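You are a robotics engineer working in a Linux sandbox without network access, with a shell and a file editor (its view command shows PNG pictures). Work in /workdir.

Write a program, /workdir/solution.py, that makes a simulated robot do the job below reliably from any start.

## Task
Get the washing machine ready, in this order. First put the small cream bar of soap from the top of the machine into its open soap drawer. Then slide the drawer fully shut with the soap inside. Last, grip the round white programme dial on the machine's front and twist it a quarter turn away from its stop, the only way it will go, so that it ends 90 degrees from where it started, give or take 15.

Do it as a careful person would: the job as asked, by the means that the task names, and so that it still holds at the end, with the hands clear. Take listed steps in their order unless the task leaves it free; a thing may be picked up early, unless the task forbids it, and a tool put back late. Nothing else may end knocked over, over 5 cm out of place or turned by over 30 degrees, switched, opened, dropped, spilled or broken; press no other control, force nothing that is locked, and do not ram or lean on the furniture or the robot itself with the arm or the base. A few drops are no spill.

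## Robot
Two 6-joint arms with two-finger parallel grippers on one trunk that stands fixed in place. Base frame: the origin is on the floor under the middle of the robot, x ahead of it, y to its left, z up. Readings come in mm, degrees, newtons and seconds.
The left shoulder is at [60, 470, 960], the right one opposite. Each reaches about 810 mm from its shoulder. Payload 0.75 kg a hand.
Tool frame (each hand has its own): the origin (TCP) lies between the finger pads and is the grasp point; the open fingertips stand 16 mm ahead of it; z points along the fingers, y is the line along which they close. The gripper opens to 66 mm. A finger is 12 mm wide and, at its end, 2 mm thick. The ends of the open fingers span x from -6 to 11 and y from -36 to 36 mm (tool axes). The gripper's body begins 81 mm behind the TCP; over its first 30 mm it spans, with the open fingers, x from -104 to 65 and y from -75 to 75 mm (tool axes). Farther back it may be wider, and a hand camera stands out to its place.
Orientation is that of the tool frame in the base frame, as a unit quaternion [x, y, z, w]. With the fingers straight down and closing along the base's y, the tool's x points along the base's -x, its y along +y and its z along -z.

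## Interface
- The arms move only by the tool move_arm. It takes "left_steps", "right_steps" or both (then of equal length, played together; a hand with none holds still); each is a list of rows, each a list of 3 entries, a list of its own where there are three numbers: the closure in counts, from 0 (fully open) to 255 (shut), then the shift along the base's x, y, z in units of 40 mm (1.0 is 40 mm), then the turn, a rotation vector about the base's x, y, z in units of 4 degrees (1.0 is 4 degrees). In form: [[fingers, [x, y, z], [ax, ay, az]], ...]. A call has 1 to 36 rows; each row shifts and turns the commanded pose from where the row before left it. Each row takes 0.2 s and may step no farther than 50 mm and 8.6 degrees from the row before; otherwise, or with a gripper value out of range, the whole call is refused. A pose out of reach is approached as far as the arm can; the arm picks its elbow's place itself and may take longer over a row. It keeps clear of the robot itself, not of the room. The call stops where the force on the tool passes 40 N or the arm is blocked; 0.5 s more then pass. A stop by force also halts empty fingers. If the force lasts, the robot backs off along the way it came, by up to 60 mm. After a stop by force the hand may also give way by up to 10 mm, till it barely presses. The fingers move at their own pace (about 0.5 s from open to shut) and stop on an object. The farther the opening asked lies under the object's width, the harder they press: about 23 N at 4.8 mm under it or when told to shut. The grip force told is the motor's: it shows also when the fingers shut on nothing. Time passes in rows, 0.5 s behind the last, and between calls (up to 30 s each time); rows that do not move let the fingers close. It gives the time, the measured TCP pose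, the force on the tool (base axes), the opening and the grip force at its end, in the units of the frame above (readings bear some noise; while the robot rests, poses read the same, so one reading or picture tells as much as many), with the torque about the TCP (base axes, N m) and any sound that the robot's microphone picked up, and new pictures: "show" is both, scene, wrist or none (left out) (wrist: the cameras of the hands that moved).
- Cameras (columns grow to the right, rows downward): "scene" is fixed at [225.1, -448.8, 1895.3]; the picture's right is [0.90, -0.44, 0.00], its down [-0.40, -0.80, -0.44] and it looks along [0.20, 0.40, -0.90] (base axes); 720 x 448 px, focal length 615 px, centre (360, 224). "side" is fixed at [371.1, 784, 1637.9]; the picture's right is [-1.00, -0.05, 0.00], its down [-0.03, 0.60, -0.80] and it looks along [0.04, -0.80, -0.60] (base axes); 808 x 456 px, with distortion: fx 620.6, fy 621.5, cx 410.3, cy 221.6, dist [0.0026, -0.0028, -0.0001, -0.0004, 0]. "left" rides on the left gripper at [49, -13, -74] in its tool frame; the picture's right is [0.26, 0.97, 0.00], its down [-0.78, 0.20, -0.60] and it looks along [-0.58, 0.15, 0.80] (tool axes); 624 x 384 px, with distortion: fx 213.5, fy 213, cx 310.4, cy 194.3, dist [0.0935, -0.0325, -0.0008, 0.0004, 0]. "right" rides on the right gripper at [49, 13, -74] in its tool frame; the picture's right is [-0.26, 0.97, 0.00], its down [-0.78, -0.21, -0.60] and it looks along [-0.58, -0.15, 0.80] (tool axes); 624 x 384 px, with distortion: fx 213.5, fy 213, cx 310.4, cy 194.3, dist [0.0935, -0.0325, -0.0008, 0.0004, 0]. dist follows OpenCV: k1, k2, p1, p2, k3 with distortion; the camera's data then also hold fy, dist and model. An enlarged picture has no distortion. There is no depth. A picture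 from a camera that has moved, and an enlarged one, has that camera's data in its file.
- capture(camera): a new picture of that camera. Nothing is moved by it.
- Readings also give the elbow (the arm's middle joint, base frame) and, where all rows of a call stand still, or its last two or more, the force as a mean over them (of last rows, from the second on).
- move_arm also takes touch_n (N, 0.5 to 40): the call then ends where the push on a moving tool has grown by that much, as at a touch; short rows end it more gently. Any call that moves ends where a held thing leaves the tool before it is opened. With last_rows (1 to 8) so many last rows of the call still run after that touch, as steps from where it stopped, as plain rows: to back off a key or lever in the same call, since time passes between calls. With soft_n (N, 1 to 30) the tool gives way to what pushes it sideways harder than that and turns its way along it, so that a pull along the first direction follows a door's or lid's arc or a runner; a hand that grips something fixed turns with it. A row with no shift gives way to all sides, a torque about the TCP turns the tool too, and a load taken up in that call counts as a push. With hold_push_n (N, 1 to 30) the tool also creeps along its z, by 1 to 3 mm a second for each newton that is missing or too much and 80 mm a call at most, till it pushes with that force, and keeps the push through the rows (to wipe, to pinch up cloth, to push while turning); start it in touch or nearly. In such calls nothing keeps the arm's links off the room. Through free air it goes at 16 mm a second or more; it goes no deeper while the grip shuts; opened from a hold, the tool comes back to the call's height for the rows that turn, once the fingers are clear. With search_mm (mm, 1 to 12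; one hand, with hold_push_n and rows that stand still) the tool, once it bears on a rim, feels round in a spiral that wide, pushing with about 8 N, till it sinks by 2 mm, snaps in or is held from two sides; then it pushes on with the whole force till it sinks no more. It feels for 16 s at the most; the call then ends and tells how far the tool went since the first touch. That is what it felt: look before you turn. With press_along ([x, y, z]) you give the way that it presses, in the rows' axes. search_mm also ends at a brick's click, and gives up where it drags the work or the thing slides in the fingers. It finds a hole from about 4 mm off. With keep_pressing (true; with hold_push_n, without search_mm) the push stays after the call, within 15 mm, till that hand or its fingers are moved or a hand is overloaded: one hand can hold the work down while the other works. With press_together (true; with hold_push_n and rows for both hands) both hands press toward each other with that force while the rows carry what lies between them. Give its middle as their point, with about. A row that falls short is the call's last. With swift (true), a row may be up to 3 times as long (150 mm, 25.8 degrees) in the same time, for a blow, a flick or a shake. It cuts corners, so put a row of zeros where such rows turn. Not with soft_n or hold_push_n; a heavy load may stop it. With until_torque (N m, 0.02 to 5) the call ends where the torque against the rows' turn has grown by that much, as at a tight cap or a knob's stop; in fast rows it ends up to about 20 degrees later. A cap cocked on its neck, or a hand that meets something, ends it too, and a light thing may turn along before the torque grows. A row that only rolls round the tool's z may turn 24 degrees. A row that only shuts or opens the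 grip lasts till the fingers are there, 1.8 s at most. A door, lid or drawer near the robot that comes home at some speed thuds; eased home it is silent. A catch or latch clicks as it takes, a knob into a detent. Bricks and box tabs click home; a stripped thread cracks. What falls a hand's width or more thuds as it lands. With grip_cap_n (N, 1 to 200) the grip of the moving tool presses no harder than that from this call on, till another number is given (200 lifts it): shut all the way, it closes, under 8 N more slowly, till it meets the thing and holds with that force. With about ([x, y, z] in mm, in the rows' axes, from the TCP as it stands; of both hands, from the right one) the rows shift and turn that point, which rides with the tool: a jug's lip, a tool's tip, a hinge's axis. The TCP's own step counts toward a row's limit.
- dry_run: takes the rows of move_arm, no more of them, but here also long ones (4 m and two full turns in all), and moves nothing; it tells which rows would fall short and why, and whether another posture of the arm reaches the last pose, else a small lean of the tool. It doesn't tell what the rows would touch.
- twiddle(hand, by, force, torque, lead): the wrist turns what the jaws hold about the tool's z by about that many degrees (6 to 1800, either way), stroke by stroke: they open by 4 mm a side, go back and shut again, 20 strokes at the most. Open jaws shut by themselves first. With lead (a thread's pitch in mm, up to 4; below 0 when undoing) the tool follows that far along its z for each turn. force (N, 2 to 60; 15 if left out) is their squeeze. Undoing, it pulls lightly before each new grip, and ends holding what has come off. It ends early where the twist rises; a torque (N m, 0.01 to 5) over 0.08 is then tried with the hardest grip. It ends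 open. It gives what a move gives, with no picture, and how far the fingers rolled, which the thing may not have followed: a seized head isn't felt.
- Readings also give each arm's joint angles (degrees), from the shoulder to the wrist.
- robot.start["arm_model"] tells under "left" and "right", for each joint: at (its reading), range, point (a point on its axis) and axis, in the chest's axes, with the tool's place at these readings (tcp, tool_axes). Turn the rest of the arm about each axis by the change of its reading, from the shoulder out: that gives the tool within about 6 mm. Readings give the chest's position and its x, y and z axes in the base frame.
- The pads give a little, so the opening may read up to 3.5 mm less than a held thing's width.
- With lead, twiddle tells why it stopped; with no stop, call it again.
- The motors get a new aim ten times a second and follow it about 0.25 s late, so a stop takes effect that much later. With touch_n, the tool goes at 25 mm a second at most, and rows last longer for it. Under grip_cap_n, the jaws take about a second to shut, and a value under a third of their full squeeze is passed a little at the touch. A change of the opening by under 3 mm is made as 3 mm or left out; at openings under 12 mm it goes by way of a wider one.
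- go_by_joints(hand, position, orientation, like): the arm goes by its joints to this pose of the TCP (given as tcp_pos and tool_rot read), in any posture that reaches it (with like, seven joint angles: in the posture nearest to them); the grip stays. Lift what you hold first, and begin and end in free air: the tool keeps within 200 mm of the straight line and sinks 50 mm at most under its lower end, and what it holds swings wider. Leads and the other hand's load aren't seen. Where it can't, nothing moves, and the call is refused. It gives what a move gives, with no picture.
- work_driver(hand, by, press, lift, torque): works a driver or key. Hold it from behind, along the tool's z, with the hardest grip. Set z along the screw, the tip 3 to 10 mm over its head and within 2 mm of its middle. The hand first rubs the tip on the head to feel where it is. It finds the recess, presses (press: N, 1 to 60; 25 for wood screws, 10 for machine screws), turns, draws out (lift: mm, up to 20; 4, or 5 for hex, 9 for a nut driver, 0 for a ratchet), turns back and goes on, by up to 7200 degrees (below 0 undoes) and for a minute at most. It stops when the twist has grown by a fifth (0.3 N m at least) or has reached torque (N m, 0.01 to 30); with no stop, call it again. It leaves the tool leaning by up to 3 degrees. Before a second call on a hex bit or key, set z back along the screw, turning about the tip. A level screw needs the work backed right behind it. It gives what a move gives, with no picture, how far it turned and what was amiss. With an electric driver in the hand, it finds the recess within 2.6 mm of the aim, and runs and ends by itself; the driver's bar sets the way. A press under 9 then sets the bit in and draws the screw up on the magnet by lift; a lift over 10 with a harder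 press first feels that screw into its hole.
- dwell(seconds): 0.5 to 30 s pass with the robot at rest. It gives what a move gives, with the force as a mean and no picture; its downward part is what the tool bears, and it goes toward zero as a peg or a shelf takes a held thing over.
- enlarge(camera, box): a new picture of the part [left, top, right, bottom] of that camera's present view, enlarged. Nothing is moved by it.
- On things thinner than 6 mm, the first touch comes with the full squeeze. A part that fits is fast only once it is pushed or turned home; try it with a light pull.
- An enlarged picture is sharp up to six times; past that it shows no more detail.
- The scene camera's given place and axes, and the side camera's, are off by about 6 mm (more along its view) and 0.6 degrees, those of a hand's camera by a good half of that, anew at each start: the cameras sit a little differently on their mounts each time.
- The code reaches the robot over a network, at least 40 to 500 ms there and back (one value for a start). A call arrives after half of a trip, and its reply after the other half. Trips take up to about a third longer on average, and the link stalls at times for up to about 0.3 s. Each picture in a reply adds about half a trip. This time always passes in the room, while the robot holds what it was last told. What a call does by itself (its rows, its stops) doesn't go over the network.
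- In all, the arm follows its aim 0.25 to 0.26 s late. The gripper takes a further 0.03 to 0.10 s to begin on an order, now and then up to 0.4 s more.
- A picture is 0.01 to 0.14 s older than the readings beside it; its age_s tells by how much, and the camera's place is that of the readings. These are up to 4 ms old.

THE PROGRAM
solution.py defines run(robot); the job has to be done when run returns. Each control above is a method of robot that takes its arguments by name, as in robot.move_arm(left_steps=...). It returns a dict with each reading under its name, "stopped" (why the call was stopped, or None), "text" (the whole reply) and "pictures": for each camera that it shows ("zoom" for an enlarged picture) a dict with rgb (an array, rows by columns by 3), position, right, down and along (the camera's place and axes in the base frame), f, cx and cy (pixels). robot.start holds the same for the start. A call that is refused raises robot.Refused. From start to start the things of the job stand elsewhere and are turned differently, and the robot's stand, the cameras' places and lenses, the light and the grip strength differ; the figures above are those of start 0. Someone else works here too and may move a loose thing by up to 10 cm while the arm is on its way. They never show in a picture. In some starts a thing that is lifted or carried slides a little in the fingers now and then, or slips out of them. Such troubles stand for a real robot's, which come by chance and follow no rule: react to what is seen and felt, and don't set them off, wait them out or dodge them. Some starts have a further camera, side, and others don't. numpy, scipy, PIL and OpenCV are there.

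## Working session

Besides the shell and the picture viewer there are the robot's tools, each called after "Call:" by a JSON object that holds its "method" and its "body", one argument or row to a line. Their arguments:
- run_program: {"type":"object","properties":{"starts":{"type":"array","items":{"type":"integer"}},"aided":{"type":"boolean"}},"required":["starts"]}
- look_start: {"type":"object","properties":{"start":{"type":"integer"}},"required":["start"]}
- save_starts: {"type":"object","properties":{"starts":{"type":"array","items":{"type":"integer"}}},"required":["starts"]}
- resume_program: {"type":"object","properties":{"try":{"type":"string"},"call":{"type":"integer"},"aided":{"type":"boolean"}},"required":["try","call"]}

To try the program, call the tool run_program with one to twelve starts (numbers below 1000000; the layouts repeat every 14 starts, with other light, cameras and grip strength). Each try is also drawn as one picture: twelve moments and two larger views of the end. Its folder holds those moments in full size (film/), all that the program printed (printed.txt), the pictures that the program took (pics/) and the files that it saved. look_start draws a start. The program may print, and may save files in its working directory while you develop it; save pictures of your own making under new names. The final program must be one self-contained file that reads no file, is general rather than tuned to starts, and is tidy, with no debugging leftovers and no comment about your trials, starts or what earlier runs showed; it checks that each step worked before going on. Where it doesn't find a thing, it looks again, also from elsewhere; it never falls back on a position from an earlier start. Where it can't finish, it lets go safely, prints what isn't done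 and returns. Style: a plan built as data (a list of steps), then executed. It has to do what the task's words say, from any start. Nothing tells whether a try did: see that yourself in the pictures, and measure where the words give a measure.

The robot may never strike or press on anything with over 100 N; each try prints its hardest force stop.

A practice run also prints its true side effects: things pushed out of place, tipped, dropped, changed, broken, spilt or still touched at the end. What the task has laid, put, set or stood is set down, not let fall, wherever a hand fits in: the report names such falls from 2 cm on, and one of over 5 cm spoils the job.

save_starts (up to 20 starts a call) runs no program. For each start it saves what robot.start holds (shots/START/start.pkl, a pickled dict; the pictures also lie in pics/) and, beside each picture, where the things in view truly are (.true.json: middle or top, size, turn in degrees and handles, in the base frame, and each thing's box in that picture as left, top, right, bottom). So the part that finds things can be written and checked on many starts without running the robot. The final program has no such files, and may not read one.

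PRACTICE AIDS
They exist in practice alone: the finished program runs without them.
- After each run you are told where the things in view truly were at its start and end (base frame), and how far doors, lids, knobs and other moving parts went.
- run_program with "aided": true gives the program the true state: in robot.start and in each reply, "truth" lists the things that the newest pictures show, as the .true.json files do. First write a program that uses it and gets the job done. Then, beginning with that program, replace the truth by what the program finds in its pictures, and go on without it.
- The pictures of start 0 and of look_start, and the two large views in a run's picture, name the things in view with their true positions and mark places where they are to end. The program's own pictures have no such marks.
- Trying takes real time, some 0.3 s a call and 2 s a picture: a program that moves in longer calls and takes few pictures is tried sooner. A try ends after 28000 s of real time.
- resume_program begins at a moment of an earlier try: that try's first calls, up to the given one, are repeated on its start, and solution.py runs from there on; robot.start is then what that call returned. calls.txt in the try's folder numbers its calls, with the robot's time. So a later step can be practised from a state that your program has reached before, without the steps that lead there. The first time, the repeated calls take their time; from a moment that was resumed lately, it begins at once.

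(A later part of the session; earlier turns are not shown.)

Call:
{"method": "run_program", "body": {
  "starts": [5000,5001,5002,5003,5004,5005,5006,5007,5008,5009,5010,5011]
}}

```text
start 5000: the program ran to its end; ended at 146 s after 73 calls; force stops 0; side effects: none; picture: runs/050_start5000/film.png
truly, at the start (base frame, mm): guest soap middle [661.0, -287.0, 860.0], turned 44.0 degrees; washing machine soap drawer middle [487.0, -34.0, 770.0], slid to 170.0 (shut 0.0, open 200.0); washing machine program dial middle [566.0, -215.0, 776.0], turned to 0.0 degrees (shut 0.0, open 315.0); washing powder cup middle [735.0, 5.0, 905.0], turned -90.0 degrees
truly, at the end (base frame, mm): guest soap middle [669.0, 9.0, 751.0], turned 4.0 degrees; washing machine soap drawer middle [657.0, -34.0, 770.0], slid to -0.0 (shut 0.0, open 200.0); washing machine program dial middle [566.0, -215.0, 776.0], turned to 90.0 degrees (shut 0.0, open 315.0); washing machine power button middle [574.0, -370.0, 760.0], slid to -0.0 (shut 0.0, open 2.0); washing machine start button middle [574.0, -475.0, 760.0], slid to -0.0 (shut 0.0, open 2.0); washing powder cup middle [735.0, 5.0, 905.0], turned -90.0 degrees
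truly, parts that move: washing machine soap drawer slides from 0 (shut) to 200 (open) mm: 170 at the start, -0 to 171.4 on the way, -0 at the end; washing machine program dial turns from 0 (shut) to 315 (open) degrees: 0 at the start, 0 to 91.7 on the way, 90 at the end; washing machine power button slides from 0 (shut) to 2 (open) mm: -0 at the start, -0 to -0 on the way, -0 at the end; washing machine start button slides from 0 (shut) to 2 (open) mm: -0 at the start, -0 to -0 on the way, -0 at the end; washing machine door turns from 0 (shut) to 130 (open) degrees: 0 at the start, 0 to 0 on the way, 0 at the end
The soap is in the drawer, the drawer is shut and the dial is turned.

start 5001: the program ran to its end; ended at 153 s after 86 calls; force stops 0; side effects: none; picture: runs/050_start5001/film.png
truly, at the start (base frame, mm): guest soap middle [636.0, -283.0, 860.0], turned 120.0 degrees; washing machine soap drawer middle [437.0, 15.0, 770.0], slid to 170.0 (shut 0.0, open 200.0); washing machine program dial middle [516.0, -165.0, 776.0], turned to 0.0 degrees (shut 0.0, open 315.0); washing powder cup middle [557.0, 10.0, 905.0], turned -90.0 degrees
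truly, at the end (base frame, mm): guest soap middle [619.0, 60.0, 751.0], turned -3.0 degrees; washing machine soap drawer middle [607.0, 15.0, 770.0], slid to -0.0 (shut 0.0, open 200.0); washing machine program dial middle [516.0, -165.0, 776.0], turned to 89.7 degrees (shut 0.0, open 315.0); washing machine power button middle [524.0, -320.0, 760.0], slid to -0.0 (shut 0.0, open 2.0); washing powder cup middle [557.0, 10.0, 905.0], turned -90.0 degrees; washing machine start button middle [524.0, -425.0, 760.0], slid to -0.0 (shut 0.0, open 2.0)
truly, parts that move: washing machine soap drawer slides from 0 (shut) to 200 (open) mm: 170 at the start, -0 to 170 on the way, -0 at the end; washing machine program dial turns from 0 (shut) to 315 (open) degrees: 0 at the start, 0 to 92.5 on the way, 89.7 at the end; washing machine power button slides from 0 (shut) to 2 (open) mm: -0 at the start, -0 to -0 on the way, -0 at the end; washing machine start button slides from 0 (shut) to 2 (open) mm: -0 at the start, -0 to -0 on the way, -0 at the end; washing machine door turns from 0 (shut) to 130 (open) degrees: 0 at the start, 0 to 0 on the way, 0 at the end
The soap is in the drawer, the drawer is shut and the dial is turned.

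start 5002: the program ran to its end; ended at 155 s after 83 calls; force stops 0; side effects: none; picture: runs/050_start5002/film.png
truly, at the start (base frame, mm): guest soap middle [590.0, -266.0, 860.0], turned 169.0 degrees; washing machine soap drawer middle [387.0, 16.0, 770.0], slid to 170.0 (shut 0.0, open 200.0); washing machine program dial middle [466.0, -165.0, 776.0], turned to 0.0 degrees (shut 0.0, open 315.0); washing powder cup middle [525.0, 10.0, 905.0], turned -90.0 degrees
truly, at the end (base frame, mm): guest soap middle [565.0, 60.0, 751.0], turned -5.0 degrees; washing machine soap drawer middle [557.0, 16.0, 770.0], slid to -0.0 (shut 0.0, open 200.0); washing machine program dial middle [466.0, -165.0, 776.0], turned to 90.0 degrees (shut 0.0, open 315.0); washing powder cup middle [525.0, 10.0, 905.0], turned -90.0 degrees; washing machine power button middle [474.0, -320.0, 760.0], slid to -0.0 (shut 0.0, open 2.0); washing machine start button middle [474.0, -425.0, 760.0], slid to -0.0 (shut 0.0, open 2.0)
truly, parts that move: washing machine soap drawer slides from 0 (shut) to 200 (open) mm: 170 at the start, -0 to 170 on the way, -0 at the end; washing machine program dial turns from 0 (shut) to 315 (open) degrees: 0 at the start, 0 to 90 on the way, 90 at the end; washing machine power button slides from 0 (shut) to 2 (open) mm: -0 at the start, -0 to -0 on the way, -0 at the end; washing machine start button slides from 0 (shut) to 2 (open) mm: -0 at the start, -0 to -0 on the way, -0 at the end; washing machine door turns from 0 (shut) to 130 (open) degrees: 0 at the start, 0 to 0 on the way, 0 at the end
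The soap is in the drawer, the drawer is shut and the dial is turned.

start 5003: the program ran to its end; ended at 152 s after 86 calls; force stops 0; side effects: none; picture: runs/050_start5003/film.png
truly, at the start (base frame, mm): guest soap middle [644.0, -184.0, 860.0], turned -34.0 degrees; washing machine soap drawer middle [387.0, 16.0, 770.0], slid to 170.0 (shut 0.0, open 200.0); washing machine program dial middle [466.0, -165.0, 776.0], turned to 0.0 degrees (shut 0.0, open 315.0); washing powder cup middle [635.0, 72.0, 905.0], turned -90.0 degrees; washing machine power button middle [474.0, -320.0, 760.0], slid to -0.0 (shut 0.0, open 2.0); washing machine start button middle [474.0, -425.0, 760.0], slid to -0.0 (shut 0.0, open 2.0)
truly, at the end (base frame, mm): guest soap middle [569.0, 60.0, 751.0], turned -179.0 degrees; washing machine soap drawer middle [557.0, 16.0, 770.0], slid to -0.0 (shut 0.0, open 200.0); washing machine program dial middle [466.0, -165.0, 776.0], turned to 90.5 degrees (shut 0.0, open 315.0); washing machine power button middle [474.0, -320.0, 760.0], slid to -0.0 (shut 0.0, open 2.0); washing machine start button middle [474.0, -425.0, 760.0], slid to -0.0 (shut 0.0, open 2.0); washing powder cup middle [635.0, 72.0, 905.0], turned -90.0 degrees
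truly, parts that move: washing machine soap drawer slides from 0 (shut) to 200 (open) mm: 170 at the start, -0 to 170 on the way, -0 at the end; washing machine program dial turns from 0 (shut) to 315 (open) degrees: 0 at the start, 0 to 91 on the way, 90.5 at the end; washing machine power button slides from 0 (shut) to 2 (open) mm: -0 at the start, -0 to -0 on the way, -0 at the end; washing machine start button slides from 0 (shut) to 2 (open) mm: -0 at the start, -0 to -0 on the way, -0 at the end; washing machine door turns from 0 (shut) to 130 (open) degrees: 0 at the start, 0 to 0 on the way, 0 at the end
The soap is in the drawer, the drawer is shut and the dial is turned.

start 5004: the program ran to its end; ended at 153 s after 82 calls; force stops 0; side effects: none; picture: runs/050_start5004/film.png
truly, at the start (base frame, mm): guest soap middle [571.0, -103.0, 860.0], turned -56.0 degrees; washing machine soap drawer middle [387.0, 15.0, 770.0], slid to 170.0 (shut 0.0, open 200.0); washing machine program dial middle [466.0, -165.0, 776.0], turned to 0.0 degrees (shut 0.0, open 315.0); washing powder cup middle [529.0, 10.0, 905.0], turned -90.0 degrees; washing machine power button middle [474.0, -320.0, 760.0], slid to -0.0 (shut 0.0, open 2.0); washing machine start button middle [474.0, -425.0, 760.0], slid to -0.0 (shut 0.0, open 2.0)
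truly, at the end (base frame, mm): guest soap middle [569.0, 59.0, 751.0], turned -176.0 degrees; washing machine soap drawer middle [557.0, 15.0, 770.0], slid to -0.0 (shut 0.0, open 200.0); washing machine program dial middle [466.0, -165.0, 776.0], turned to 90.2 degrees (shut 0.0, open 315.0); washing machine power button middle [474.0, -320.0, 760.0], slid to -0.0 (shut 0.0, open 2.0); washing powder cup middle [529.0, 10.0, 905.0], turned -90.0 degrees; washing machine start button middle [474.0, -425.0, 760.0], slid to -0.0 (shut 0.0, open 2.0)
truly, parts that move: washing machine soap drawer slides from 0 (shut) to 200 (open) mm: 170 at the start, -0 to 170 on the way, -0 at the end; washing machine program dial turns from 0 (shut) to 315 (open) degrees: 0 at the start, 0 to 90.2 on the way, 90.2 at the end; washing machine power button slides from 0 (shut) to 2 (open) mm: -0 at the start, -0 to -0 on the way, -0 at the end; washing machine start button slides from 0 (shut) to 2 (open) mm: -0 at the start, -0 to -0 on the way, -0 at the end; washing machine door turns from 0 (shut) to 130 (open) degrees: 0 at the start, 0 to 0 on the way, 0 at the end
The soap is in the drawer, the drawer is shut and the dial is turned.

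start 5005: the program ran to its end; ended at 189 s after 90 calls; force stops 0; side effects: none; picture: runs/050_start5005/film.png
truly, at the start (base frame, mm): guest soap middle [705.0, -247.0, 860.0], turned -81.0 degrees; washing machine soap drawer middle [437.0, 16.0, 770.0], slid to 170.0 (shut 0.0, open 200.0); washing machine program dial middle [516.0, -165.0, 776.0], turned to 0.0 degrees (shut 0.0, open 315.0); washing powder cup middle [685.0, 78.0, 905.0], turned -90.0 degrees
truly, at the end (base frame, mm): guest soap middle [615.0, 60.0, 751.0], turned -176.0 degrees; washing machine soap drawer middle [607.0, 16.0, 770.0], slid to -0.0 (shut 0.0, open 200.0); washing machine program dial middle [516.0, -165.0, 776.0], turned to 90.0 degrees (shut 0.0, open 315.0); washing machine power button middle [524.0, -320.0, 760.0], slid to -0.0 (shut 0.0, open 2.0); washing machine start button middle [524.0, -425.0, 760.0], slid to -0.0 (shut 0.0, open 2.0); washing powder cup middle [685.0, 78.0, 905.0], turned -90.0 degrees
truly, parts that move: washing machine soap drawer slides from 0 (shut) to 200 (open) mm: 170 at the start, -0 to 170 on the way, -0 at the end; washing machine program dial turns from 0 (shut) to 315 (open) degrees: 0 at the start, 0 to 90 on the way, 90 at the end; washing machine power button slides from 0 (shut) to 2 (open) mm: -0 at the start, -0 to -0 on the way, -0 at the end; washing machine start button slides from 0 (shut) to 2 (open) mm: -0 at the start, -0 to -0 on the way, -0 at the end; washing machine door turns from 0 (shut) to 130 (open) degrees: 0 at the start, 0 to 0 on the way, 0 at the end
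The soap is in the drawer, the drawer is shut and the dial is turned.

start 5006: the program ran to its end; ended at 281 s after 139 calls; force stops 0; side effects: none; picture: runs/050_start5006/film.png
truly, at the start (base frame, mm): guest soap middle [623.0, -332.0, 860.0], turned -16.0 degrees; washing machine soap drawer middle [387.0, 16.0, 770.0], slid to 170.0 (shut 0.0, open 200.0); washing machine program dial middle [466.0, -165.0, 776.0], turned to 0.0 degrees (shut 0.0, open 315.0); washing powder cup middle [635.0, -63.0, 905.0], turned -90.0 degrees; washing machine power button middle [474.0, -320.0, 760.0], slid to -0.0 (shut 0.0, open 2.0)
truly, at the end (base frame, mm): guest soap middle [568.0, 60.0, 751.0], turned 178.0 degrees; washing machine soap drawer middle [557.0, 16.0, 770.0], slid to -0.0 (shut 0.0, open 200.0); washing machine program dial middle [466.0, -165.0, 776.0], turned to 90.2 degrees (shut 0.0, open 315.0); washing machine power button middle [474.0, -320.0, 760.0], slid to -0.0 (shut 0.0, open 2.0); washing powder cup middle [635.0, -63.0, 905.0], turned -90.0 degrees; washing machine start button middle [474.0, -425.0, 760.0], slid to -0.0 (shut 0.0, open 2.0)
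truly, parts that move: washing machine soap drawer slides from 0 (shut) to 200 (open) mm: 170 at the start, -0 to 170 on the way, -0 at the end; washing machine program dial turns from 0 (shut) to 315 (open) degrees: 0 at the start, 0 to 92.2 on the way, 90.2 at the end; washing machine power button slides from 0 (shut) to 2 (open) mm: -0 at the start, -0 to -0 on the way, -0 at the end; washing machine start button slides from 0 (shut) to 2 (open) mm: -0 at the start, -0 to -0 on the way, -0 at the end; washing machine door turns from 0 (shut) to 130 (open) degrees: 0 at the start, 0 to 0 on the way, 0 at the end
take the soap: the soap is no longer seen where it lay
take the soap: the soap slipped out of the fingers
The soap is in the drawer, the drawer is shut and the dial is turned.

start 5007: the program ran to its end; ended at 150 s after 80 calls; force stops 0; side effects: none; picture: runs/050_start5007/film.png
truly, at the start (base frame, mm): guest soap middle [643.0, -168.0, 860.0], turned 143.0 degrees; washing machine soap drawer middle [437.0, 15.0, 770.0], slid to 170.0 (shut 0.0, open 200.0); washing machine program dial middle [516.0, -165.0, 776.0], turned to 0.0 degrees (shut 0.0, open 315.0); washing machine power button middle [524.0, -320.0, 760.0], slid to -0.0 (shut 0.0, open 2.0); washing powder cup middle [685.0, -59.0, 905.0], turned -90.0 degrees
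truly, at the end (base frame, mm): guest soap middle [617.0, 61.0, 751.0], turned 0.0 degrees; washing machine soap drawer middle [607.0, 15.0, 770.0], slid to -0.0 (shut 0.0, open 200.0); washing machine program dial middle [516.0, -165.0, 776.0], turned to 89.5 degrees (shut 0.0, open 315.0); washing machine power button middle [524.0, -320.0, 760.0], slid to -0.0 (shut 0.0, open 2.0); washing powder cup middle [685.0, -59.0, 905.0], turned -90.0 degrees; washing machine start button middle [524.0, -425.0, 760.0], slid to -0.0 (shut 0.0, open 2.0)
truly, parts that move: washing machine soap drawer slides from 0 (shut) to 200 (open) mm: 170 at the start, -0 to 170 on the way, -0 at the end; washing machine program dial turns from 0 (shut) to 315 (open) degrees: 0 at the start, 0 to 89.5 on the way, 89.5 at the end; washing machine power button slides from 0 (shut) to 2 (open) mm: -0 at the start, -0 to -0 on the way, -0 at the end; washing machine start button slides from 0 (shut) to 2 (open) mm: -0 at the start, -0 to -0 on the way, -0 at the end; washing machine door turns from 0 (shut) to 130 (open) degrees: 0 at the start, 0 to 0 on the way, 0 at the end
The soap is in the drawer, the drawer is shut and the dial is turned.

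start 5008: the program ran to its end; ended at 157 s after 82 calls; force stops 0; side effects: none; picture: runs/050_start5008/film.png
truly, at the start (base frame, mm): guest soap middle [612.0, -296.0, 860.0], turned 39.0 degrees; washing machine soap drawer middle [437.0, 16.0, 770.0], slid to 170.0 (shut 0.0, open 200.0); washing machine program dial middle [516.0, -165.0, 776.0], turned to 0.0 degrees (shut 0.0, open 315.0); washing powder cup middle [556.0, 10.0, 905.0], turned -90.0 degrees; washing machine power button middle [524.0, -320.0, 760.0], slid to -0.0 (shut 0.0, open 2.0); washing machine start button middle [524.0, -425.0, 760.0], slid to -0.0 (shut 0.0, open 2.0)
truly, at the end (base frame, mm): guest soap middle [620.0, 57.0, 751.0], turned 0.0 degrees; washing machine soap drawer middle [607.0, 16.0, 770.0], slid to -0.0 (shut 0.0, open 200.0); washing machine program dial middle [516.0, -165.0, 776.0], turned to 90.3 degrees (shut 0.0, open 315.0); washing powder cup middle [556.0, 10.0, 905.0], turned -90.0 degrees; washing machine power button middle [524.0, -320.0, 760.0], slid to -0.0 (shut 0.0, open 2.0); washing machine start button middle [524.0, -425.0, 760.0], slid to -0.0 (shut 0.0, open 2.0)
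truly, parts that move: washing machine soap drawer slides from 0 (shut) to 200 (open) mm: 170 at the start, 0 to 170 on the way, -0 at the end; washing machine program dial turns from 0 (shut) to 315 (open) degrees: 0 at the start, 0 to 91.3 on the way, 90.3 at the end; washing machine power button slides from 0 (shut) to 2 (open) mm: -0 at the start, -0 to -0 on the way, -0 at the end; washing machine start button slides from 0 (shut) to 2 (open) mm: -0 at the start, -0 to -0 on the way, -0 at the end; washing machine door turns from 0 (shut) to 130 (open) degrees: 0 at the start, 0 to 0 on the way, 0 at the end
The soap is in the drawer, the drawer is shut and the dial is turned.

start 5009: the program ran to its end; ended at 194 s after 97 calls; force stops 0; side effects: none; picture: runs/050_start5009/film.png
truly, at the start (base frame, mm): guest soap middle [609.0, -338.0, 860.0], turned 165.0 degrees; washing machine soap drawer middle [387.0, -35.0, 770.0], slid to 170.0 (shut 0.0, open 200.0); washing machine program dial middle [466.0, -215.0, 776.0], turned to 0.0 degrees (shut 0.0, open 315.0); washing powder cup middle [635.0, -122.0, 905.0], turned -90.0 degrees; washing machine power button middle [474.0, -370.0, 760.0], slid to -0.0 (shut 0.0, open 2.0); washing machine start button middle [474.0, -475.0, 760.0], slid to -0.0 (shut 0.0, open 2.0)
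truly, at the end (base frame, mm): guest soap middle [569.0, 10.0, 751.0], turned 0.0 degrees; washing machine soap drawer middle [557.0, -35.0, 770.0], slid to -0.0 (shut 0.0, open 200.0); washing machine program dial middle [466.0, -215.0, 776.0], turned to 90.5 degrees (shut 0.0, open 315.0); washing machine power button middle [474.0, -370.0, 760.0], slid to -0.0 (shut 0.0, open 2.0); washing powder cup middle [635.0, -122.0, 905.0], turned -90.0 degrees; washing machine start button middle [474.0, -475.0, 760.0], slid to -0.0 (shut 0.0, open 2.0)
truly, parts that move: washing machine soap drawer slides from 0 (shut) to 200 (open) mm: 170 at the start, -0 to 172.8 on the way, -0 at the end; washing machine program dial turns from 0 (shut) to 315 (open) degrees: 0 at the start, 0 to 91 on the way, 90.5 at the end; washing machine power button slides from 0 (shut) to 2 (open) mm: -0 at the start, -0 to -0 on the way, -0 at the end; washing machine start button slides from 0 (shut) to 2 (open) mm: -0 at the start, -0 to -0 on the way, -0 at the end; washing machine drum turns from 0 (shut) to 120 (open) degrees: 0 at the start, 0 to 0 on the way, 0 at the end; washing machine door turns from 0 (shut) to 130 (open) degrees: 0 at the start, 0 to 0 on the way, 0 at the end
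take the soap: the soap is no longer seen where it lay
The soap is in the drawer, the drawer is shut and the dial is turned.

start 5010: the program ran to its end; ended at 163 s after 91 calls; force stops 0; side effects: none; picture: runs/050_start5010/film.png
truly, at the start (base frame, mm): guest soap middle [619.0, -231.0, 860.0], turned 90.0 degrees; washing machine soap drawer middle [437.0, -35.0, 770.0], slid to 170.0 (shut 0.0, open 200.0); washing machine program dial middle [516.0, -215.0, 776.0], turned to 0.0 degrees (shut 0.0, open 315.0); washing powder cup middle [685.0, -7.0, 905.0], turned -90.0 degrees; washing machine power button middle [524.0, -370.0, 760.0], slid to -0.0 (shut 0.0, open 2.0)
truly, at the end (base frame, mm): guest soap middle [623.0, 9.0, 751.0], turned 4.0 degrees; washing machine soap drawer middle [607.0, -35.0, 770.0], slid to -0.0 (shut 0.0, open 200.0); washing machine program dial middle [516.0, -215.0, 776.0], turned to 89.4 degrees (shut 0.0, open 315.0); washing machine power button middle [524.0, -370.0, 760.0], slid to -0.0 (shut 0.0, open 2.0); washing machine start button middle [524.0, -475.0, 760.0], slid to -0.0 (shut 0.0, open 2.0); washing powder cup middle [685.0, -7.0, 905.0], turned -90.0 degrees
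truly, parts that move: washing machine soap drawer slides from 0 (shut) to 200 (open) mm: 170 at the start, -0 to 172.7 on the way, -0 at the end; washing machine program dial turns from 0 (shut) to 315 (open) degrees: 0 at the start, 0 to 92.9 on the way, 89.4 at the end; washing machine power button slides from 0 (shut) to 2 (open) mm: -0 at the start, -0 to -0 on the way, -0 at the end; washing machine start button slides from 0 (shut) to 2 (open) mm: -0 at the start, -0 to -0 on the way, -0 at the end; washing machine door turns from 0 (shut) to 130 (open) degrees: 0 at the start, 0 to 0 on the way, 0 at the end
take the soap: the soap is no longer seen where it lay
The soap is in the drawer, the drawer is shut and the dial is turned.

start 5011: the program ran to its end; ended at 166 s after 85 calls; force stops 0; side effects: none; picture: runs/050_start5011/film.png
truly, at the start (base frame, mm): guest soap middle [614.0, -126.0, 860.0], turned 158.0 degrees; washing machine soap drawer middle [437.0, 15.0, 770.0], slid to 170.0 (shut 0.0, open 200.0); washing machine program dial middle [516.0, -165.0, 776.0], turned to 0.0 degrees (shut 0.0, open 315.0); washing powder cup middle [584.0, 10.0, 905.0], turned -90.0 degrees; washing machine power button middle [524.0, -320.0, 760.0], slid to -0.0 (shut 0.0, open 2.0)
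truly, at the end (base frame, mm): guest soap middle [619.0, 57.0, 751.0], turned 0.0 degrees; washing machine soap drawer middle [607.0, 15.0, 770.0], slid to -0.0 (shut 0.0, open 200.0); washing machine program dial middle [516.0, -165.0, 776.0], turned to 89.8 degrees (shut 0.0, open 315.0); washing machine power button middle [524.0, -320.0, 760.0], slid to -0.0 (shut 0.0, open 2.0); washing powder cup middle [584.0, 10.0, 905.0], turned -90.0 degrees; washing machine start button middle [524.0, -425.0, 760.0], slid to -0.0 (shut 0.0, open 2.0)
truly, parts that move: washing machine soap drawer slides from 0 (shut) to 200 (open) mm: 170 at the start, -0 to 172.6 on the way, -0 at the end; washing machine program dial turns from 0 (shut) to 315 (open) degrees: 0 at the start, 0 to 91.9 on the way, 89.8 at the end; washing machine power button slides from 0 (shut) to 2 (open) mm: -0 at the start, -0 to -0 on the way, -0 at the end; washing machine start button slides from 0 (shut) to 2 (open) mm: -0 at the start, -0 to -0 on the way, -0 at the end; washing machine door turns from 0 (shut) to 130 (open) degrees: 0 at the start, 0 to 0 on the way, 0 at the end
The soap is in the drawer, the drawer is shut and the dial is turned.
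```

View /workdir/runs/050_start5006/film.png

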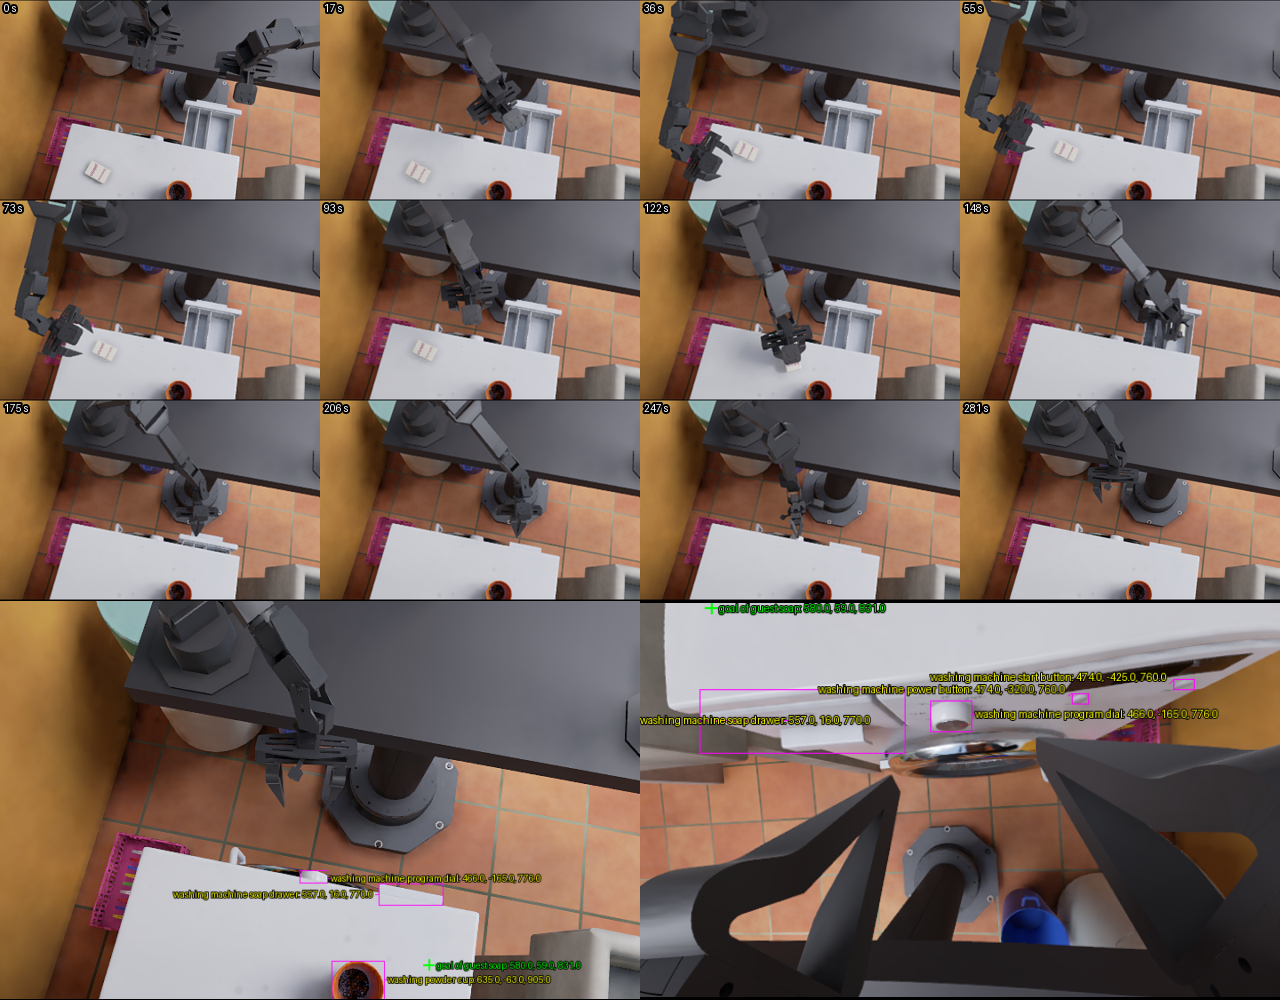

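Call:
{"method": "run_program", "body": {
  "starts": [5012,5013,6015,6016,6017,6018,6019,6020,6021,6022,6023,6024]
}}

```text
start 5012: the program ran to its end; ended at 159 s after 90 calls; force stops 0; side effects: none; picture: runs/051_start5012/film.png
truly, at the start (base frame, mm): guest soap middle [683.0, -202.0, 860.0], turned 151.0 degrees; washing machine soap drawer middle [437.0, 15.0, 770.0], slid to 170.0 (shut 0.0, open 200.0); washing machine program dial middle [516.0, -165.0, 776.0], turned to 0.0 degrees (shut 0.0, open 315.0); washing powder cup middle [685.0, 52.0, 905.0], turned -90.0 degrees
truly, at the end (base frame, mm): guest soap middle [617.0, 58.0, 751.0], turned 4.0 degrees; washing machine soap drawer middle [607.0, 15.0, 770.0], slid to -0.0 (shut 0.0, open 200.0); washing machine program dial middle [516.0, -165.0, 776.0], turned to 90.2 degrees (shut 0.0, open 315.0); washing machine power button middle [524.0, -320.0, 760.0], slid to -0.0 (shut 0.0, open 2.0); washing machine start button middle [524.0, -425.0, 760.0], slid to -0.0 (shut 0.0, open 2.0); washing powder cup middle [685.0, 52.0, 905.0], turned -90.0 degrees
truly, parts that move: washing machine soap drawer slides from 0 (shut) to 200 (open) mm: 170 at the start, -0 to 170 on the way, -0 at the end; washing machine program dial turns from 0 (shut) to 315 (open) degrees: 0 at the start, 0 to 90.2 on the way, 90.2 at the end; washing machine power button slides from 0 (shut) to 2 (open) mm: -0 at the start, -0 to -0 on the way, -0 at the end; washing machine start button slides from 0 (shut) to 2 (open) mm: -0 at the start, -0 to -0 on the way, -0 at the end; washing machine door turns from 0 (shut) to 130 (open) degrees: 0 at the start, 0 to 0 on the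 way, 0 at the end
The soap is in the drawer, the drawer is shut and the dial is turned.

start 5013: the program ran to its end; ended at 196 s after 107 calls; force stops 0; side effects: none; picture: runs/051_start5013/film.png
truly, at the start (base frame, mm): guest soap middle [726.0, -195.0, 860.0], turned 82.0 degrees; washing machine soap drawer middle [387.0, 15.0, 770.0], slid to 170.0 (shut 0.0, open 200.0); washing machine program dial middle [466.0, -165.0, 776.0], turned to 0.0 degrees (shut 0.0, open 315.0); washing machine power button middle [474.0, -320.0, 760.0], slid to -0.0 (shut 0.0, open 2.0); washing machine start button middle [474.0, -425.0, 760.0], slid to -0.0 (shut 0.0, open 2.0); washing powder cup middle [635.0, 81.0, 905.0], turned -90.0 degrees
truly, at the end (base frame, mm): guest soap middle [566.0, 58.0, 751.0], turned 3.0 degrees; washing machine soap drawer middle [557.0, 15.0, 770.0], slid to -0.0 (shut 0.0, open 200.0); washing machine program dial middle [466.0, -165.0, 776.0], turned to 90.2 degrees (shut 0.0, open 315.0); washing machine power button middle [474.0, -320.0, 760.0], slid to -0.0 (shut 0.0, open 2.0); washing machine start button middle [474.0, -425.0, 760.0], slid to -0.0 (shut 0.0, open 2.0); washing powder cup middle [635.0, 81.0, 905.0], turned -90.0 degrees
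truly, parts that move: washing machine soap drawer slides from 0 (shut) to 200 (open) mm: 170 at the start, -0 to 170 on the way, -0 at the end; washing machine program dial turns from 0 (shut) to 315 (open) degrees: 0 at the start, 0 to 90.2 on the way, 90.2 at the end; washing machine power button slides from 0 (shut) to 2 (open) mm: -0 at the start, -0 to -0 on the way, -0 at the end; washing machine start button slides from 0 (shut) to 2 (open) mm: -0 at the start, -0 to -0 on the way, -0 at the end; washing machine door turns from 0 (shut) to 130 (open) degrees: 0 at the start, 0 to 0 on the way, 0 at the end
take the soap: the soap is no longer seen where it lay
The soap is in the drawer, the drawer is shut and the dial is turned.

start 6015: the program ran to its end; ended at 192 s after 83 calls; force stops 0; side effects: none; picture: runs/051_start6015/film.png
truly, at the start (base frame, mm): guest soap middle [643.0, -168.0, 860.0], turned 143.0 degrees; washing machine soap drawer middle [437.0, 15.0, 770.0], slid to 170.0 (shut 0.0, open 200.0); washing machine program dial middle [516.0, -165.0, 776.0], turned to 0.0 degrees (shut 0.0, open 315.0); washing machine power button middle [524.0, -320.0, 760.0], slid to -0.0 (shut 0.0, open 2.0); washing machine start button middle [524.0, -425.0, 760.0], slid to -0.0 (shut 0.0, open 2.0); washing powder cup middle [685.0, -59.0, 905.0], turned -90.0 degrees
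truly, at the end (base frame, mm): guest soap middle [621.0, 61.0, 751.0], turned -2.0 degrees; washing machine soap drawer middle [607.0, 15.0, 770.0], slid to -0.0 (shut 0.0, open 200.0); washing machine program dial middle [516.0, -165.0, 776.0], turned to 89.5 degrees (shut 0.0, open 315.0); washing machine power button middle [524.0, -320.0, 760.0], slid to -0.0 (shut 0.0, open 2.0); washing powder cup middle [685.0, -59.0, 905.0], turned -90.0 degrees; washing machine start button middle [524.0, -425.0, 760.0], slid to -0.0 (shut 0.0, open 2.0)
truly, parts that move: washing machine soap drawer slides from 0 (shut) to 200 (open) mm: 170 at the start, 0 to 172.9 on the way, -0 at the end; washing machine program dial turns from 0 (shut) to 315 (open) degrees: 0 at the start, 0 to 89.5 on the way, 89.5 at the end; washing machine power button slides from 0 (shut) to 2 (open) mm: -0 at the start, -0 to -0 on the way, -0 at the end; washing machine start button slides from 0 (shut) to 2 (open) mm: -0 at the start, -0 to -0 on the way, -0 at the end; washing machine door turns from 0 (shut) to 130 (open) degrees: 0 at the start, 0 to 0 on the way, 0 at the end
The soap is in the drawer, the drawer is shut and the dial is turned.

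start 6016: the program ran to its end; ended at 178 s after 84 calls; force stops 0; side effects: none; picture: runs/051_start6016/film.png
truly, at the start (base frame, mm): guest soap middle [612.0, -296.0, 860.0], turned 39.0 degrees; washing machine soap drawer middle [437.0, 16.0, 770.0], slid to 170.0 (shut 0.0, open 200.0); washing machine program dial middle [516.0, -165.0, 776.0], turned to 0.0 degrees (shut 0.0, open 315.0); washing powder cup middle [556.0, 10.0, 905.0], turned -90.0 degrees; washing machine power button middle [524.0, -320.0, 760.0], slid to -0.0 (shut 0.0, open 2.0); washing machine start button middle [524.0, -425.0, 760.0], slid to -0.0 (shut 0.0, open 2.0)
truly, at the end (base frame, mm): guest soap middle [619.0, 58.0, 751.0], turned 2.0 degrees; washing machine soap drawer middle [607.0, 16.0, 770.0], slid to -0.0 (shut 0.0, open 200.0); washing machine program dial middle [516.0, -165.0, 776.0], turned to 89.9 degrees (shut 0.0, open 315.0); washing powder cup middle [556.0, 10.0, 905.0], turned -90.0 degrees; washing machine power button middle [524.0, -320.0, 760.0], slid to -0.0 (shut 0.0, open 2.0); washing machine start button middle [524.0, -425.0, 760.0], slid to -0.0 (shut 0.0, open 2.0)
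truly, parts that move: washing machine soap drawer slides from 0 (shut) to 200 (open) mm: 170 at the start, -0 to 172.1 on the way, -0 at the end; washing machine program dial turns from 0 (shut) to 315 (open) degrees: 0 at the start, 0 to 91.7 on the way, 89.9 at the end; washing machine power button slides from 0 (shut) to 2 (open) mm: -0 at the start, -0 to -0 on the way, -0 at the end; washing machine start button slides from 0 (shut) to 2 (open) mm: -0 at the start, -0 to -0 on the way, -0 at the end; washing machine door turns from 0 (shut) to 130 (open) degrees: 0 at the start, 0 to 0 on the way, 0 at the end
The soap is in the drawer, the drawer is shut and the dial is turned.

start 6017: the program ran to its end; ended at 174 s after 88 calls; force stops 0; side effects: none; picture: runs/051_start6017/film.png
truly, at the start (base frame, mm): guest soap middle [609.0, -338.0, 860.0], turned 165.0 degrees; washing machine soap drawer middle [387.0, -35.0, 770.0], slid to 170.0 (shut 0.0, open 200.0); washing machine program dial middle [466.0, -215.0, 776.0], turned to 0.0 degrees (shut 0.0, open 315.0); washing machine power button middle [474.0, -370.0, 760.0], slid to -0.0 (shut 0.0, open 2.0); washing machine start button middle [474.0, -475.0, 760.0], slid to -0.0 (shut 0.0, open 2.0); washing powder cup middle [635.0, -122.0, 905.0], turned -90.0 degrees; fabric softener bottle middle [855.0, -400.0, 975.0], turned -90.0 degrees
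truly, at the end (base frame, mm): guest soap middle [569.0, 8.0, 751.0], turned 1.0 degrees; washing machine soap drawer middle [557.0, -35.0, 770.0], slid to -0.0 (shut 0.0, open 200.0); washing machine program dial middle [466.0, -215.0, 776.0], turned to 89.5 degrees (shut 0.0, open 315.0); washing machine power button middle [474.0, -370.0, 760.0], slid to -0.0 (shut 0.0, open 2.0); washing powder cup middle [635.0, -122.0, 905.0], turned -90.0 degrees; washing machine start button middle [474.0, -475.0, 760.0], slid to -0.0 (shut 0.0, open 2.0)
truly, parts that move: washing machine soap drawer slides from 0 (shut) to 200 (open) mm: 170 at the start, -0 to 170 on the way, -0 at the end; washing machine program dial turns from 0 (shut) to 315 (open) degrees: 0 at the start, 0 to 92.6 on the way, 89.5 at the end; washing machine power button slides from 0 (shut) to 2 (open) mm: -0 at the start, -0 to -0 on the way, -0 at the end; washing machine start button slides from 0 (shut) to 2 (open) mm: -0 at the start, -0 to -0 on the way, -0 at the end; washing machine door turns from 0 (shut) to 130 (open) degrees: 0 at the start, 0 to 0 on the way, 0 at the end
The soap is in the drawer, the drawer is shut and the dial is turned.

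start 6018: the program ran to its end; ended at 297 s after 155 calls; force stops 0; side effects: none; picture: runs/051_start6018/film.png
truly, at the start (base frame, mm): guest soap middle [619.0, -231.0, 860.0], turned 90.0 degrees; washing machine soap drawer middle [437.0, -34.0, 770.0], slid to 170.0 (shut 0.0, open 200.0); washing machine program dial middle [516.0, -215.0, 776.0], turned to 0.0 degrees (shut 0.0, open 315.0); washing powder cup middle [685.0, -7.0, 905.0], turned -90.0 degrees; washing machine power button middle [524.0, -370.0, 760.0], slid to -0.0 (shut 0.0, open 2.0)
truly, at the end (base frame, mm): guest soap middle [617.0, 9.0, 751.0], turned 2.0 degrees; washing machine soap drawer middle [607.0, -34.0, 770.0], slid to -0.0 (shut 0.0, open 200.0); washing machine program dial middle [516.0, -215.0, 776.0], turned to 89.4 degrees (shut 0.0, open 315.0); washing machine power button middle [524.0, -370.0, 760.0], slid to -0.0 (shut 0.0, open 2.0); washing machine start button middle [524.0, -475.0, 760.0], slid to -0.0 (shut 0.0, open 2.0); washing powder cup middle [685.0, -7.0, 905.0], turned -90.0 degrees
truly, parts that move: washing machine soap drawer slides from 0 (shut) to 200 (open) mm: 170 at the start, -0 to 170 on the way, -0 at the end; washing machine program dial turns from 0 (shut) to 315 (open) degrees: 0 at the start, 0 to 92.9 on the way, 89.4 at the end; washing machine power button slides from 0 (shut) to 2 (open) mm: -0 at the start, -0 to -0 on the way, -0 at the end; washing machine start button slides from 0 (shut) to 2 (open) mm: -0 at the start, -0 to -0 on the way, -0 at the end; washing machine door turns from 0 (shut) to 130 (open) degrees: 0 at the start, 0 to 0 on the way, 0 at the end
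take the soap: the soap is no longer seen where it lay
put the soap into the drawer: the soap slid in the fingers, and is laid down for a new grip
take the soap: the soap slipped out of the fingers
put the soap into the drawer: the soap slid in the fingers, and is laid down for a new grip
The soap is in the drawer, the drawer is shut and the dial is turned.

start 6019: the program ran to its end; ended at 156 s after 84 calls; force stops 0; side effects: none; picture: runs/051_start6019/film.png
truly, at the start (base frame, mm): guest soap middle [614.0, -126.0, 860.0], turned 158.0 degrees; washing machine soap drawer middle [437.0, 16.0, 770.0], slid to 170.0 (shut 0.0, open 200.0); washing machine program dial middle [516.0, -165.0, 776.0], turned to 0.0 degrees (shut 0.0, open 315.0); washing powder cup middle [584.0, 10.0, 905.0], turned -90.0 degrees; washing machine power button middle [524.0, -320.0, 760.0], slid to -0.0 (shut 0.0, open 2.0)
truly, at the end (base frame, mm): guest soap middle [616.0, 59.0, 751.0], turned 3.0 degrees; washing machine soap drawer middle [607.0, 16.0, 770.0], slid to -0.0 (shut 0.0, open 200.0); washing machine program dial middle [516.0, -165.0, 776.0], turned to 90.5 degrees (shut 0.0, open 315.0); washing machine power button middle [524.0, -320.0, 760.0], slid to -0.0 (shut 0.0, open 2.0); washing powder cup middle [584.0, 10.0, 905.0], turned -90.0 degrees; washing machine start button middle [524.0, -425.0, 760.0], slid to -0.0 (shut 0.0, open 2.0)
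truly, parts that move: washing machine soap drawer slides from 0 (shut) to 200 (open) mm: 170 at the start, -0 to 170 on the way, -0 at the end; washing machine program dial turns from 0 (shut) to 315 (open) degrees: 0 at the start, 0 to 91 on the way, 90.5 at the end; washing machine power button slides from 0 (shut) to 2 (open) mm: -0 at the start, -0 to -0 on the way, -0 at the end; washing machine start button slides from 0 (shut) to 2 (open) mm: -0 at the start, -0 to -0 on the way, -0 at the end; washing machine door turns from 0 (shut) to 130 (open) degrees: 0 at the start, 0 to 0 on the way, 0 at the end
The soap is in the drawer, the drawer is shut and the dial is turned.

start 6020: the program ran to its end; ended at 178 s after 84 calls; force stops 0; side effects: none; picture: runs/051_start6020/film.png
truly, at the start (base frame, mm): guest soap middle [683.0, -202.0, 860.0], turned 151.0 degrees; washing machine soap drawer middle [437.0, 15.0, 770.0], slid to 170.0 (shut 0.0, open 200.0); washing machine program dial middle [516.0, -165.0, 776.0], turned to 0.0 degrees (shut 0.0, open 315.0); washing powder cup middle [685.0, 52.0, 905.0], turned -90.0 degrees
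truly, at the end (base frame, mm): guest soap middle [617.0, 59.0, 751.0], turned -5.0 degrees; washing machine soap drawer middle [607.0, 15.0, 770.0], slid to -0.0 (shut 0.0, open 200.0); washing machine program dial middle [516.0, -165.0, 776.0], turned to 89.7 degrees (shut 0.0, open 315.0); washing machine power button middle [524.0, -320.0, 760.0], slid to -0.0 (shut 0.0, open 2.0); washing machine start button middle [524.0, -425.0, 760.0], slid to -0.0 (shut 0.0, open 2.0); washing powder cup middle [685.0, 52.0, 905.0], turned -90.0 degrees
truly, parts that move: washing machine soap drawer slides from 0 (shut) to 200 (open) mm: 170 at the start, 0 to 170 on the way, -0 at the end; washing machine program dial turns from 0 (shut) to 315 (open) degrees: 0 at the start, 0 to 89.7 on the way, 89.7 at the end; washing machine power button slides from 0 (shut) to 2 (open) mm: -0 at the start, -0 to -0 on the way, -0 at the end; washing machine start button slides from 0 (shut) to 2 (open) mm: -0 at the start, -0 to -0 on the way, -0 at the end; washing machine door turns from 0 (shut) to 130 (open) degrees: 0 at the start, 0 to 0 on the way, 0 at the end
The soap is in the drawer, the drawer is shut and the dial is turned.

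start 6021: the program ran to its end; ended at 178 s after 93 calls; force stops 0; side effects: none; picture: runs/051_start6021/film.png
truly, at the start (base frame, mm): guest soap middle [726.0, -195.0, 860.0], turned 82.0 degrees; washing machine soap drawer middle [387.0, 15.0, 770.0], slid to 170.0 (shut 0.0, open 200.0); washing machine program dial middle [466.0, -165.0, 776.0], turned to 0.0 degrees (shut 0.0, open 315.0); washing powder cup middle [635.0, 81.0, 905.0], turned -90.0 degrees; washing machine power button middle [474.0, -320.0, 760.0], slid to -0.0 (shut 0.0, open 2.0)
truly, at the end (base frame, mm): guest soap middle [569.0, 58.0, 751.0], turned -3.0 degrees; washing machine soap drawer middle [557.0, 15.0, 770.0], slid to -0.0 (shut 0.0, open 200.0); washing machine program dial middle [466.0, -165.0, 776.0], turned to 90.7 degrees (shut 0.0, open 315.0); washing machine power button middle [474.0, -320.0, 760.0], slid to -0.0 (shut 0.0, open 2.0); washing machine start button middle [474.0, -425.0, 760.0], slid to -0.0 (shut 0.0, open 2.0); washing powder cup middle [635.0, 81.0, 905.0], turned -90.0 degrees
truly, parts that move: washing machine soap drawer slides from 0 (shut) to 200 (open) mm: 170 at the start, -0 to 172.9 on the way, -0 at the end; washing machine program dial turns from 0 (shut) to 315 (open) degrees: 0 at the start, 0 to 90.7 on the way, 90.7 at the end; washing machine power button slides from 0 (shut) to 2 (open) mm: -0 at the start, -0 to -0 on the way, -0 at the end; washing machine start button slides from 0 (shut) to 2 (open) mm: -0 at the start, -0 to -0 on the way, -0 at the end; washing machine door turns from 0 (shut) to 130 (open) degrees: 0 at the start, 0 to 0 on the way, 0 at the end
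The soap is in the drawer, the drawer is shut and the dial is turned.

start 6022: the program ran to its end; ended at 162 s after 85 calls; force stops 0; side effects: none; picture: runs/051_start6022/film.png
truly, at the start (base frame, mm): guest soap middle [661.0, -287.0, 860.0], turned 44.0 degrees; washing machine soap drawer middle [487.0, -35.0, 770.0], slid to 170.0 (shut 0.0, open 200.0); washing machine program dial middle [566.0, -215.0, 776.0], turned to 0.0 degrees (shut 0.0, open 315.0); washing powder cup middle [735.0, 5.0, 905.0], turned -90.0 degrees; washing machine power button middle [574.0, -370.0, 760.0], slid to -0.0 (shut 0.0, open 2.0)
truly, at the end (base frame, mm): guest soap middle [668.0, 7.0, 751.0], turned -4.0 degrees; washing machine soap drawer middle [657.0, -35.0, 770.0], slid to -0.0 (shut 0.0, open 200.0); washing machine program dial middle [566.0, -215.0, 776.0], turned to 90.3 degrees (shut 0.0, open 315.0); washing machine power button middle [574.0, -370.0, 760.0], slid to -0.0 (shut 0.0, open 2.0); washing machine start button middle [574.0, -475.0, 760.0], slid to -0.0 (shut 0.0, open 2.0); washing powder cup middle [735.0, 5.0, 905.0], turned -90.0 degrees
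truly, parts that move: washing machine soap drawer slides from 0 (shut) to 200 (open) mm: 170 at the start, -0 to 170 on the way, -0 at the end; washing machine program dial turns from 0 (shut) to 315 (open) degrees: 0 at the start, 0 to 91.3 on the way, 90.3 at the end; washing machine power button slides from 0 (shut) to 2 (open) mm: -0 at the start, -0 to -0 on the way, -0 at the end; washing machine start button slides from 0 (shut) to 2 (open) mm: -0 at the start, -0 to -0 on the way, -0 at the end; washing machine door turns from 0 (shut) to 130 (open) degrees: 0 at the start, 0 to 0 on the way, 0 at the end
take the soap: the soap is no longer seen where it lay
The soap is in the drawer, the drawer is shut and the dial is turned.

start 6023: the program ran to its end; ended at 151 s after 87 calls; force stops 0; side effects: none; picture: runs/051_start6023/film.png
truly, at the start (base frame, mm): guest soap middle [636.0, -283.0, 860.0], turned 120.0 degrees; washing machine soap drawer middle [437.0, 15.0, 770.0], slid to 170.0 (shut 0.0, open 200.0); washing machine program dial middle [516.0, -165.0, 776.0], turned to 0.0 degrees (shut 0.0, open 315.0); washing powder cup middle [557.0, 10.0, 905.0], turned -90.0 degrees
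truly, at the end (base frame, mm): guest soap middle [615.0, 61.0, 751.0], turned 0.0 degrees; washing machine soap drawer middle [607.0, 15.0, 770.0], slid to -0.0 (shut 0.0, open 200.0); washing machine program dial middle [516.0, -165.0, 776.0], turned to 89.6 degrees (shut 0.0, open 315.0); washing machine power button middle [524.0, -320.0, 760.0], slid to -0.0 (shut 0.0, open 2.0); washing powder cup middle [557.0, 10.0, 905.0], turned -90.0 degrees; washing machine start button middle [524.0, -425.0, 760.0], slid to -0.0 (shut 0.0, open 2.0)
truly, parts that move: washing machine soap drawer slides from 0 (shut) to 200 (open) mm: 170 at the start, -0 to 170 on the way, -0 at the end; washing machine program dial turns from 0 (shut) to 315 (open) degrees: 0 at the start, 0 to 92.8 on the way, 89.6 at the end; washing machine power button slides from 0 (shut) to 2 (open) mm: -0 at the start, -0 to -0 on the way, -0 at the end; washing machine start button slides from 0 (shut) to 2 (open) mm: -0 at the start, -0 to -0 on the way, -0 at the end; washing machine door turns from 0 (shut) to 130 (open) degrees: 0 at the start, 0 to 0 on the way, 0 at the end
The soap is in the drawer, the drawer is shut and the dial is turned.

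start 6024: the program ran to its end; ended at 152 s after 80 calls; force stops 0; side effects: none; picture: runs/051_start6024/film.png
truly, at the start (base frame, mm): guest soap middle [590.0, -266.0, 860.0], turned 169.0 degrees; washing machine soap drawer middle [387.0, 16.0, 770.0], slid to 170.0 (shut 0.0, open 200.0); washing machine program dial middle [466.0, -165.0, 776.0], turned to 0.0 degrees (shut 0.0, open 315.0); washing powder cup middle [525.0, 10.0, 905.0], turned -90.0 degrees; washing machine power button middle [474.0, -320.0, 760.0], slid to -0.0 (shut 0.0, open 2.0)
truly, at the end (base frame, mm): guest soap middle [569.0, 60.0, 751.0], turned -2.0 degrees; washing machine soap drawer middle [557.0, 16.0, 770.0], slid to -0.0 (shut 0.0, open 200.0); washing machine program dial middle [466.0, -165.0, 776.0], turned to 89.6 degrees (shut 0.0, open 315.0); washing machine power button middle [474.0, -320.0, 760.0], slid to -0.0 (shut 0.0, open 2.0); washing powder cup middle [525.0, 10.0, 905.0], turned -90.0 degrees; washing machine start button middle [474.0, -425.0, 760.0], slid to -0.0 (shut 0.0, open 2.0)
truly, parts that move: washing machine soap drawer slides from 0 (shut) to 200 (open) mm: 170 at the start, -0 to 170 on the way, -0 at the end; washing machine program dial turns from 0 (shut) to 315 (open) degrees: 0 at the start, 0 to 92.4 on the way, 89.6 at the end; washing machine power button slides from 0 (shut) to 2 (open) mm: -0 at the start, -0 to -0 on the way, -0 at the end; washing machine start button slides from 0 (shut) to 2 (open) mm: -0 at the start, -0 to -0 on the way, -0 at the end; washing machine door turns from 0 (shut) to 130 (open) degrees: 0 at the start, 0 to 0 on the way, 0 at the end
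The soap is in the drawer, the drawer is shut and the dial is turned.
```

```bash
cd /workdir; cmp solution.py dev/final_050.py && echo "same as tested"; python3 -m py_compile solution.py && echo compiles; grep -nE "^(import|from) " solution.py; grep -nE "open\(|pickle|truth|note\(" solution.py; grep -v "^The soap is in" runs/05[01]_*/printed.txt; ls -d runs/05[01]_* | wc -l
```

```text
same as tested
compiles
6:from collections import Counter
7:from functools import cached_property
8:from typing import Callable, NamedTuple
10:import cv2
11:import numpy as np
12:from scipy.spatial.transform import Rotation
runs/050_start5006/printed.txt:take the soap: the soap is no longer seen where it lay
runs/050_start5006/printed.txt:take the soap: the soap slipped out of the fingers
runs/050_start5009/printed.txt:take the soap: the soap is no longer seen where it lay
runs/050_start5010/printed.txt:take the soap: the soap is no longer seen where it lay
runs/051_start5013/printed.txt:take the soap: the soap is no longer seen where it lay
runs/051_start6018/printed.txt:take the soap: the soap is no longer seen where it lay
runs/051_start6018/printed.txt:put the soap into the drawer: the soap slid in the fingers, and is laid down for a new grip
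runs/051_start6018/printed.txt:take the soap: the soap slipped out of the fingers
runs/051_start6018/printed.txt:put the soap into the drawer: the soap slid in the fingers, and is laid down for a new grip
runs/051_start6022/printed.txt:take the soap: the soap is no longer seen where it lay
24
```

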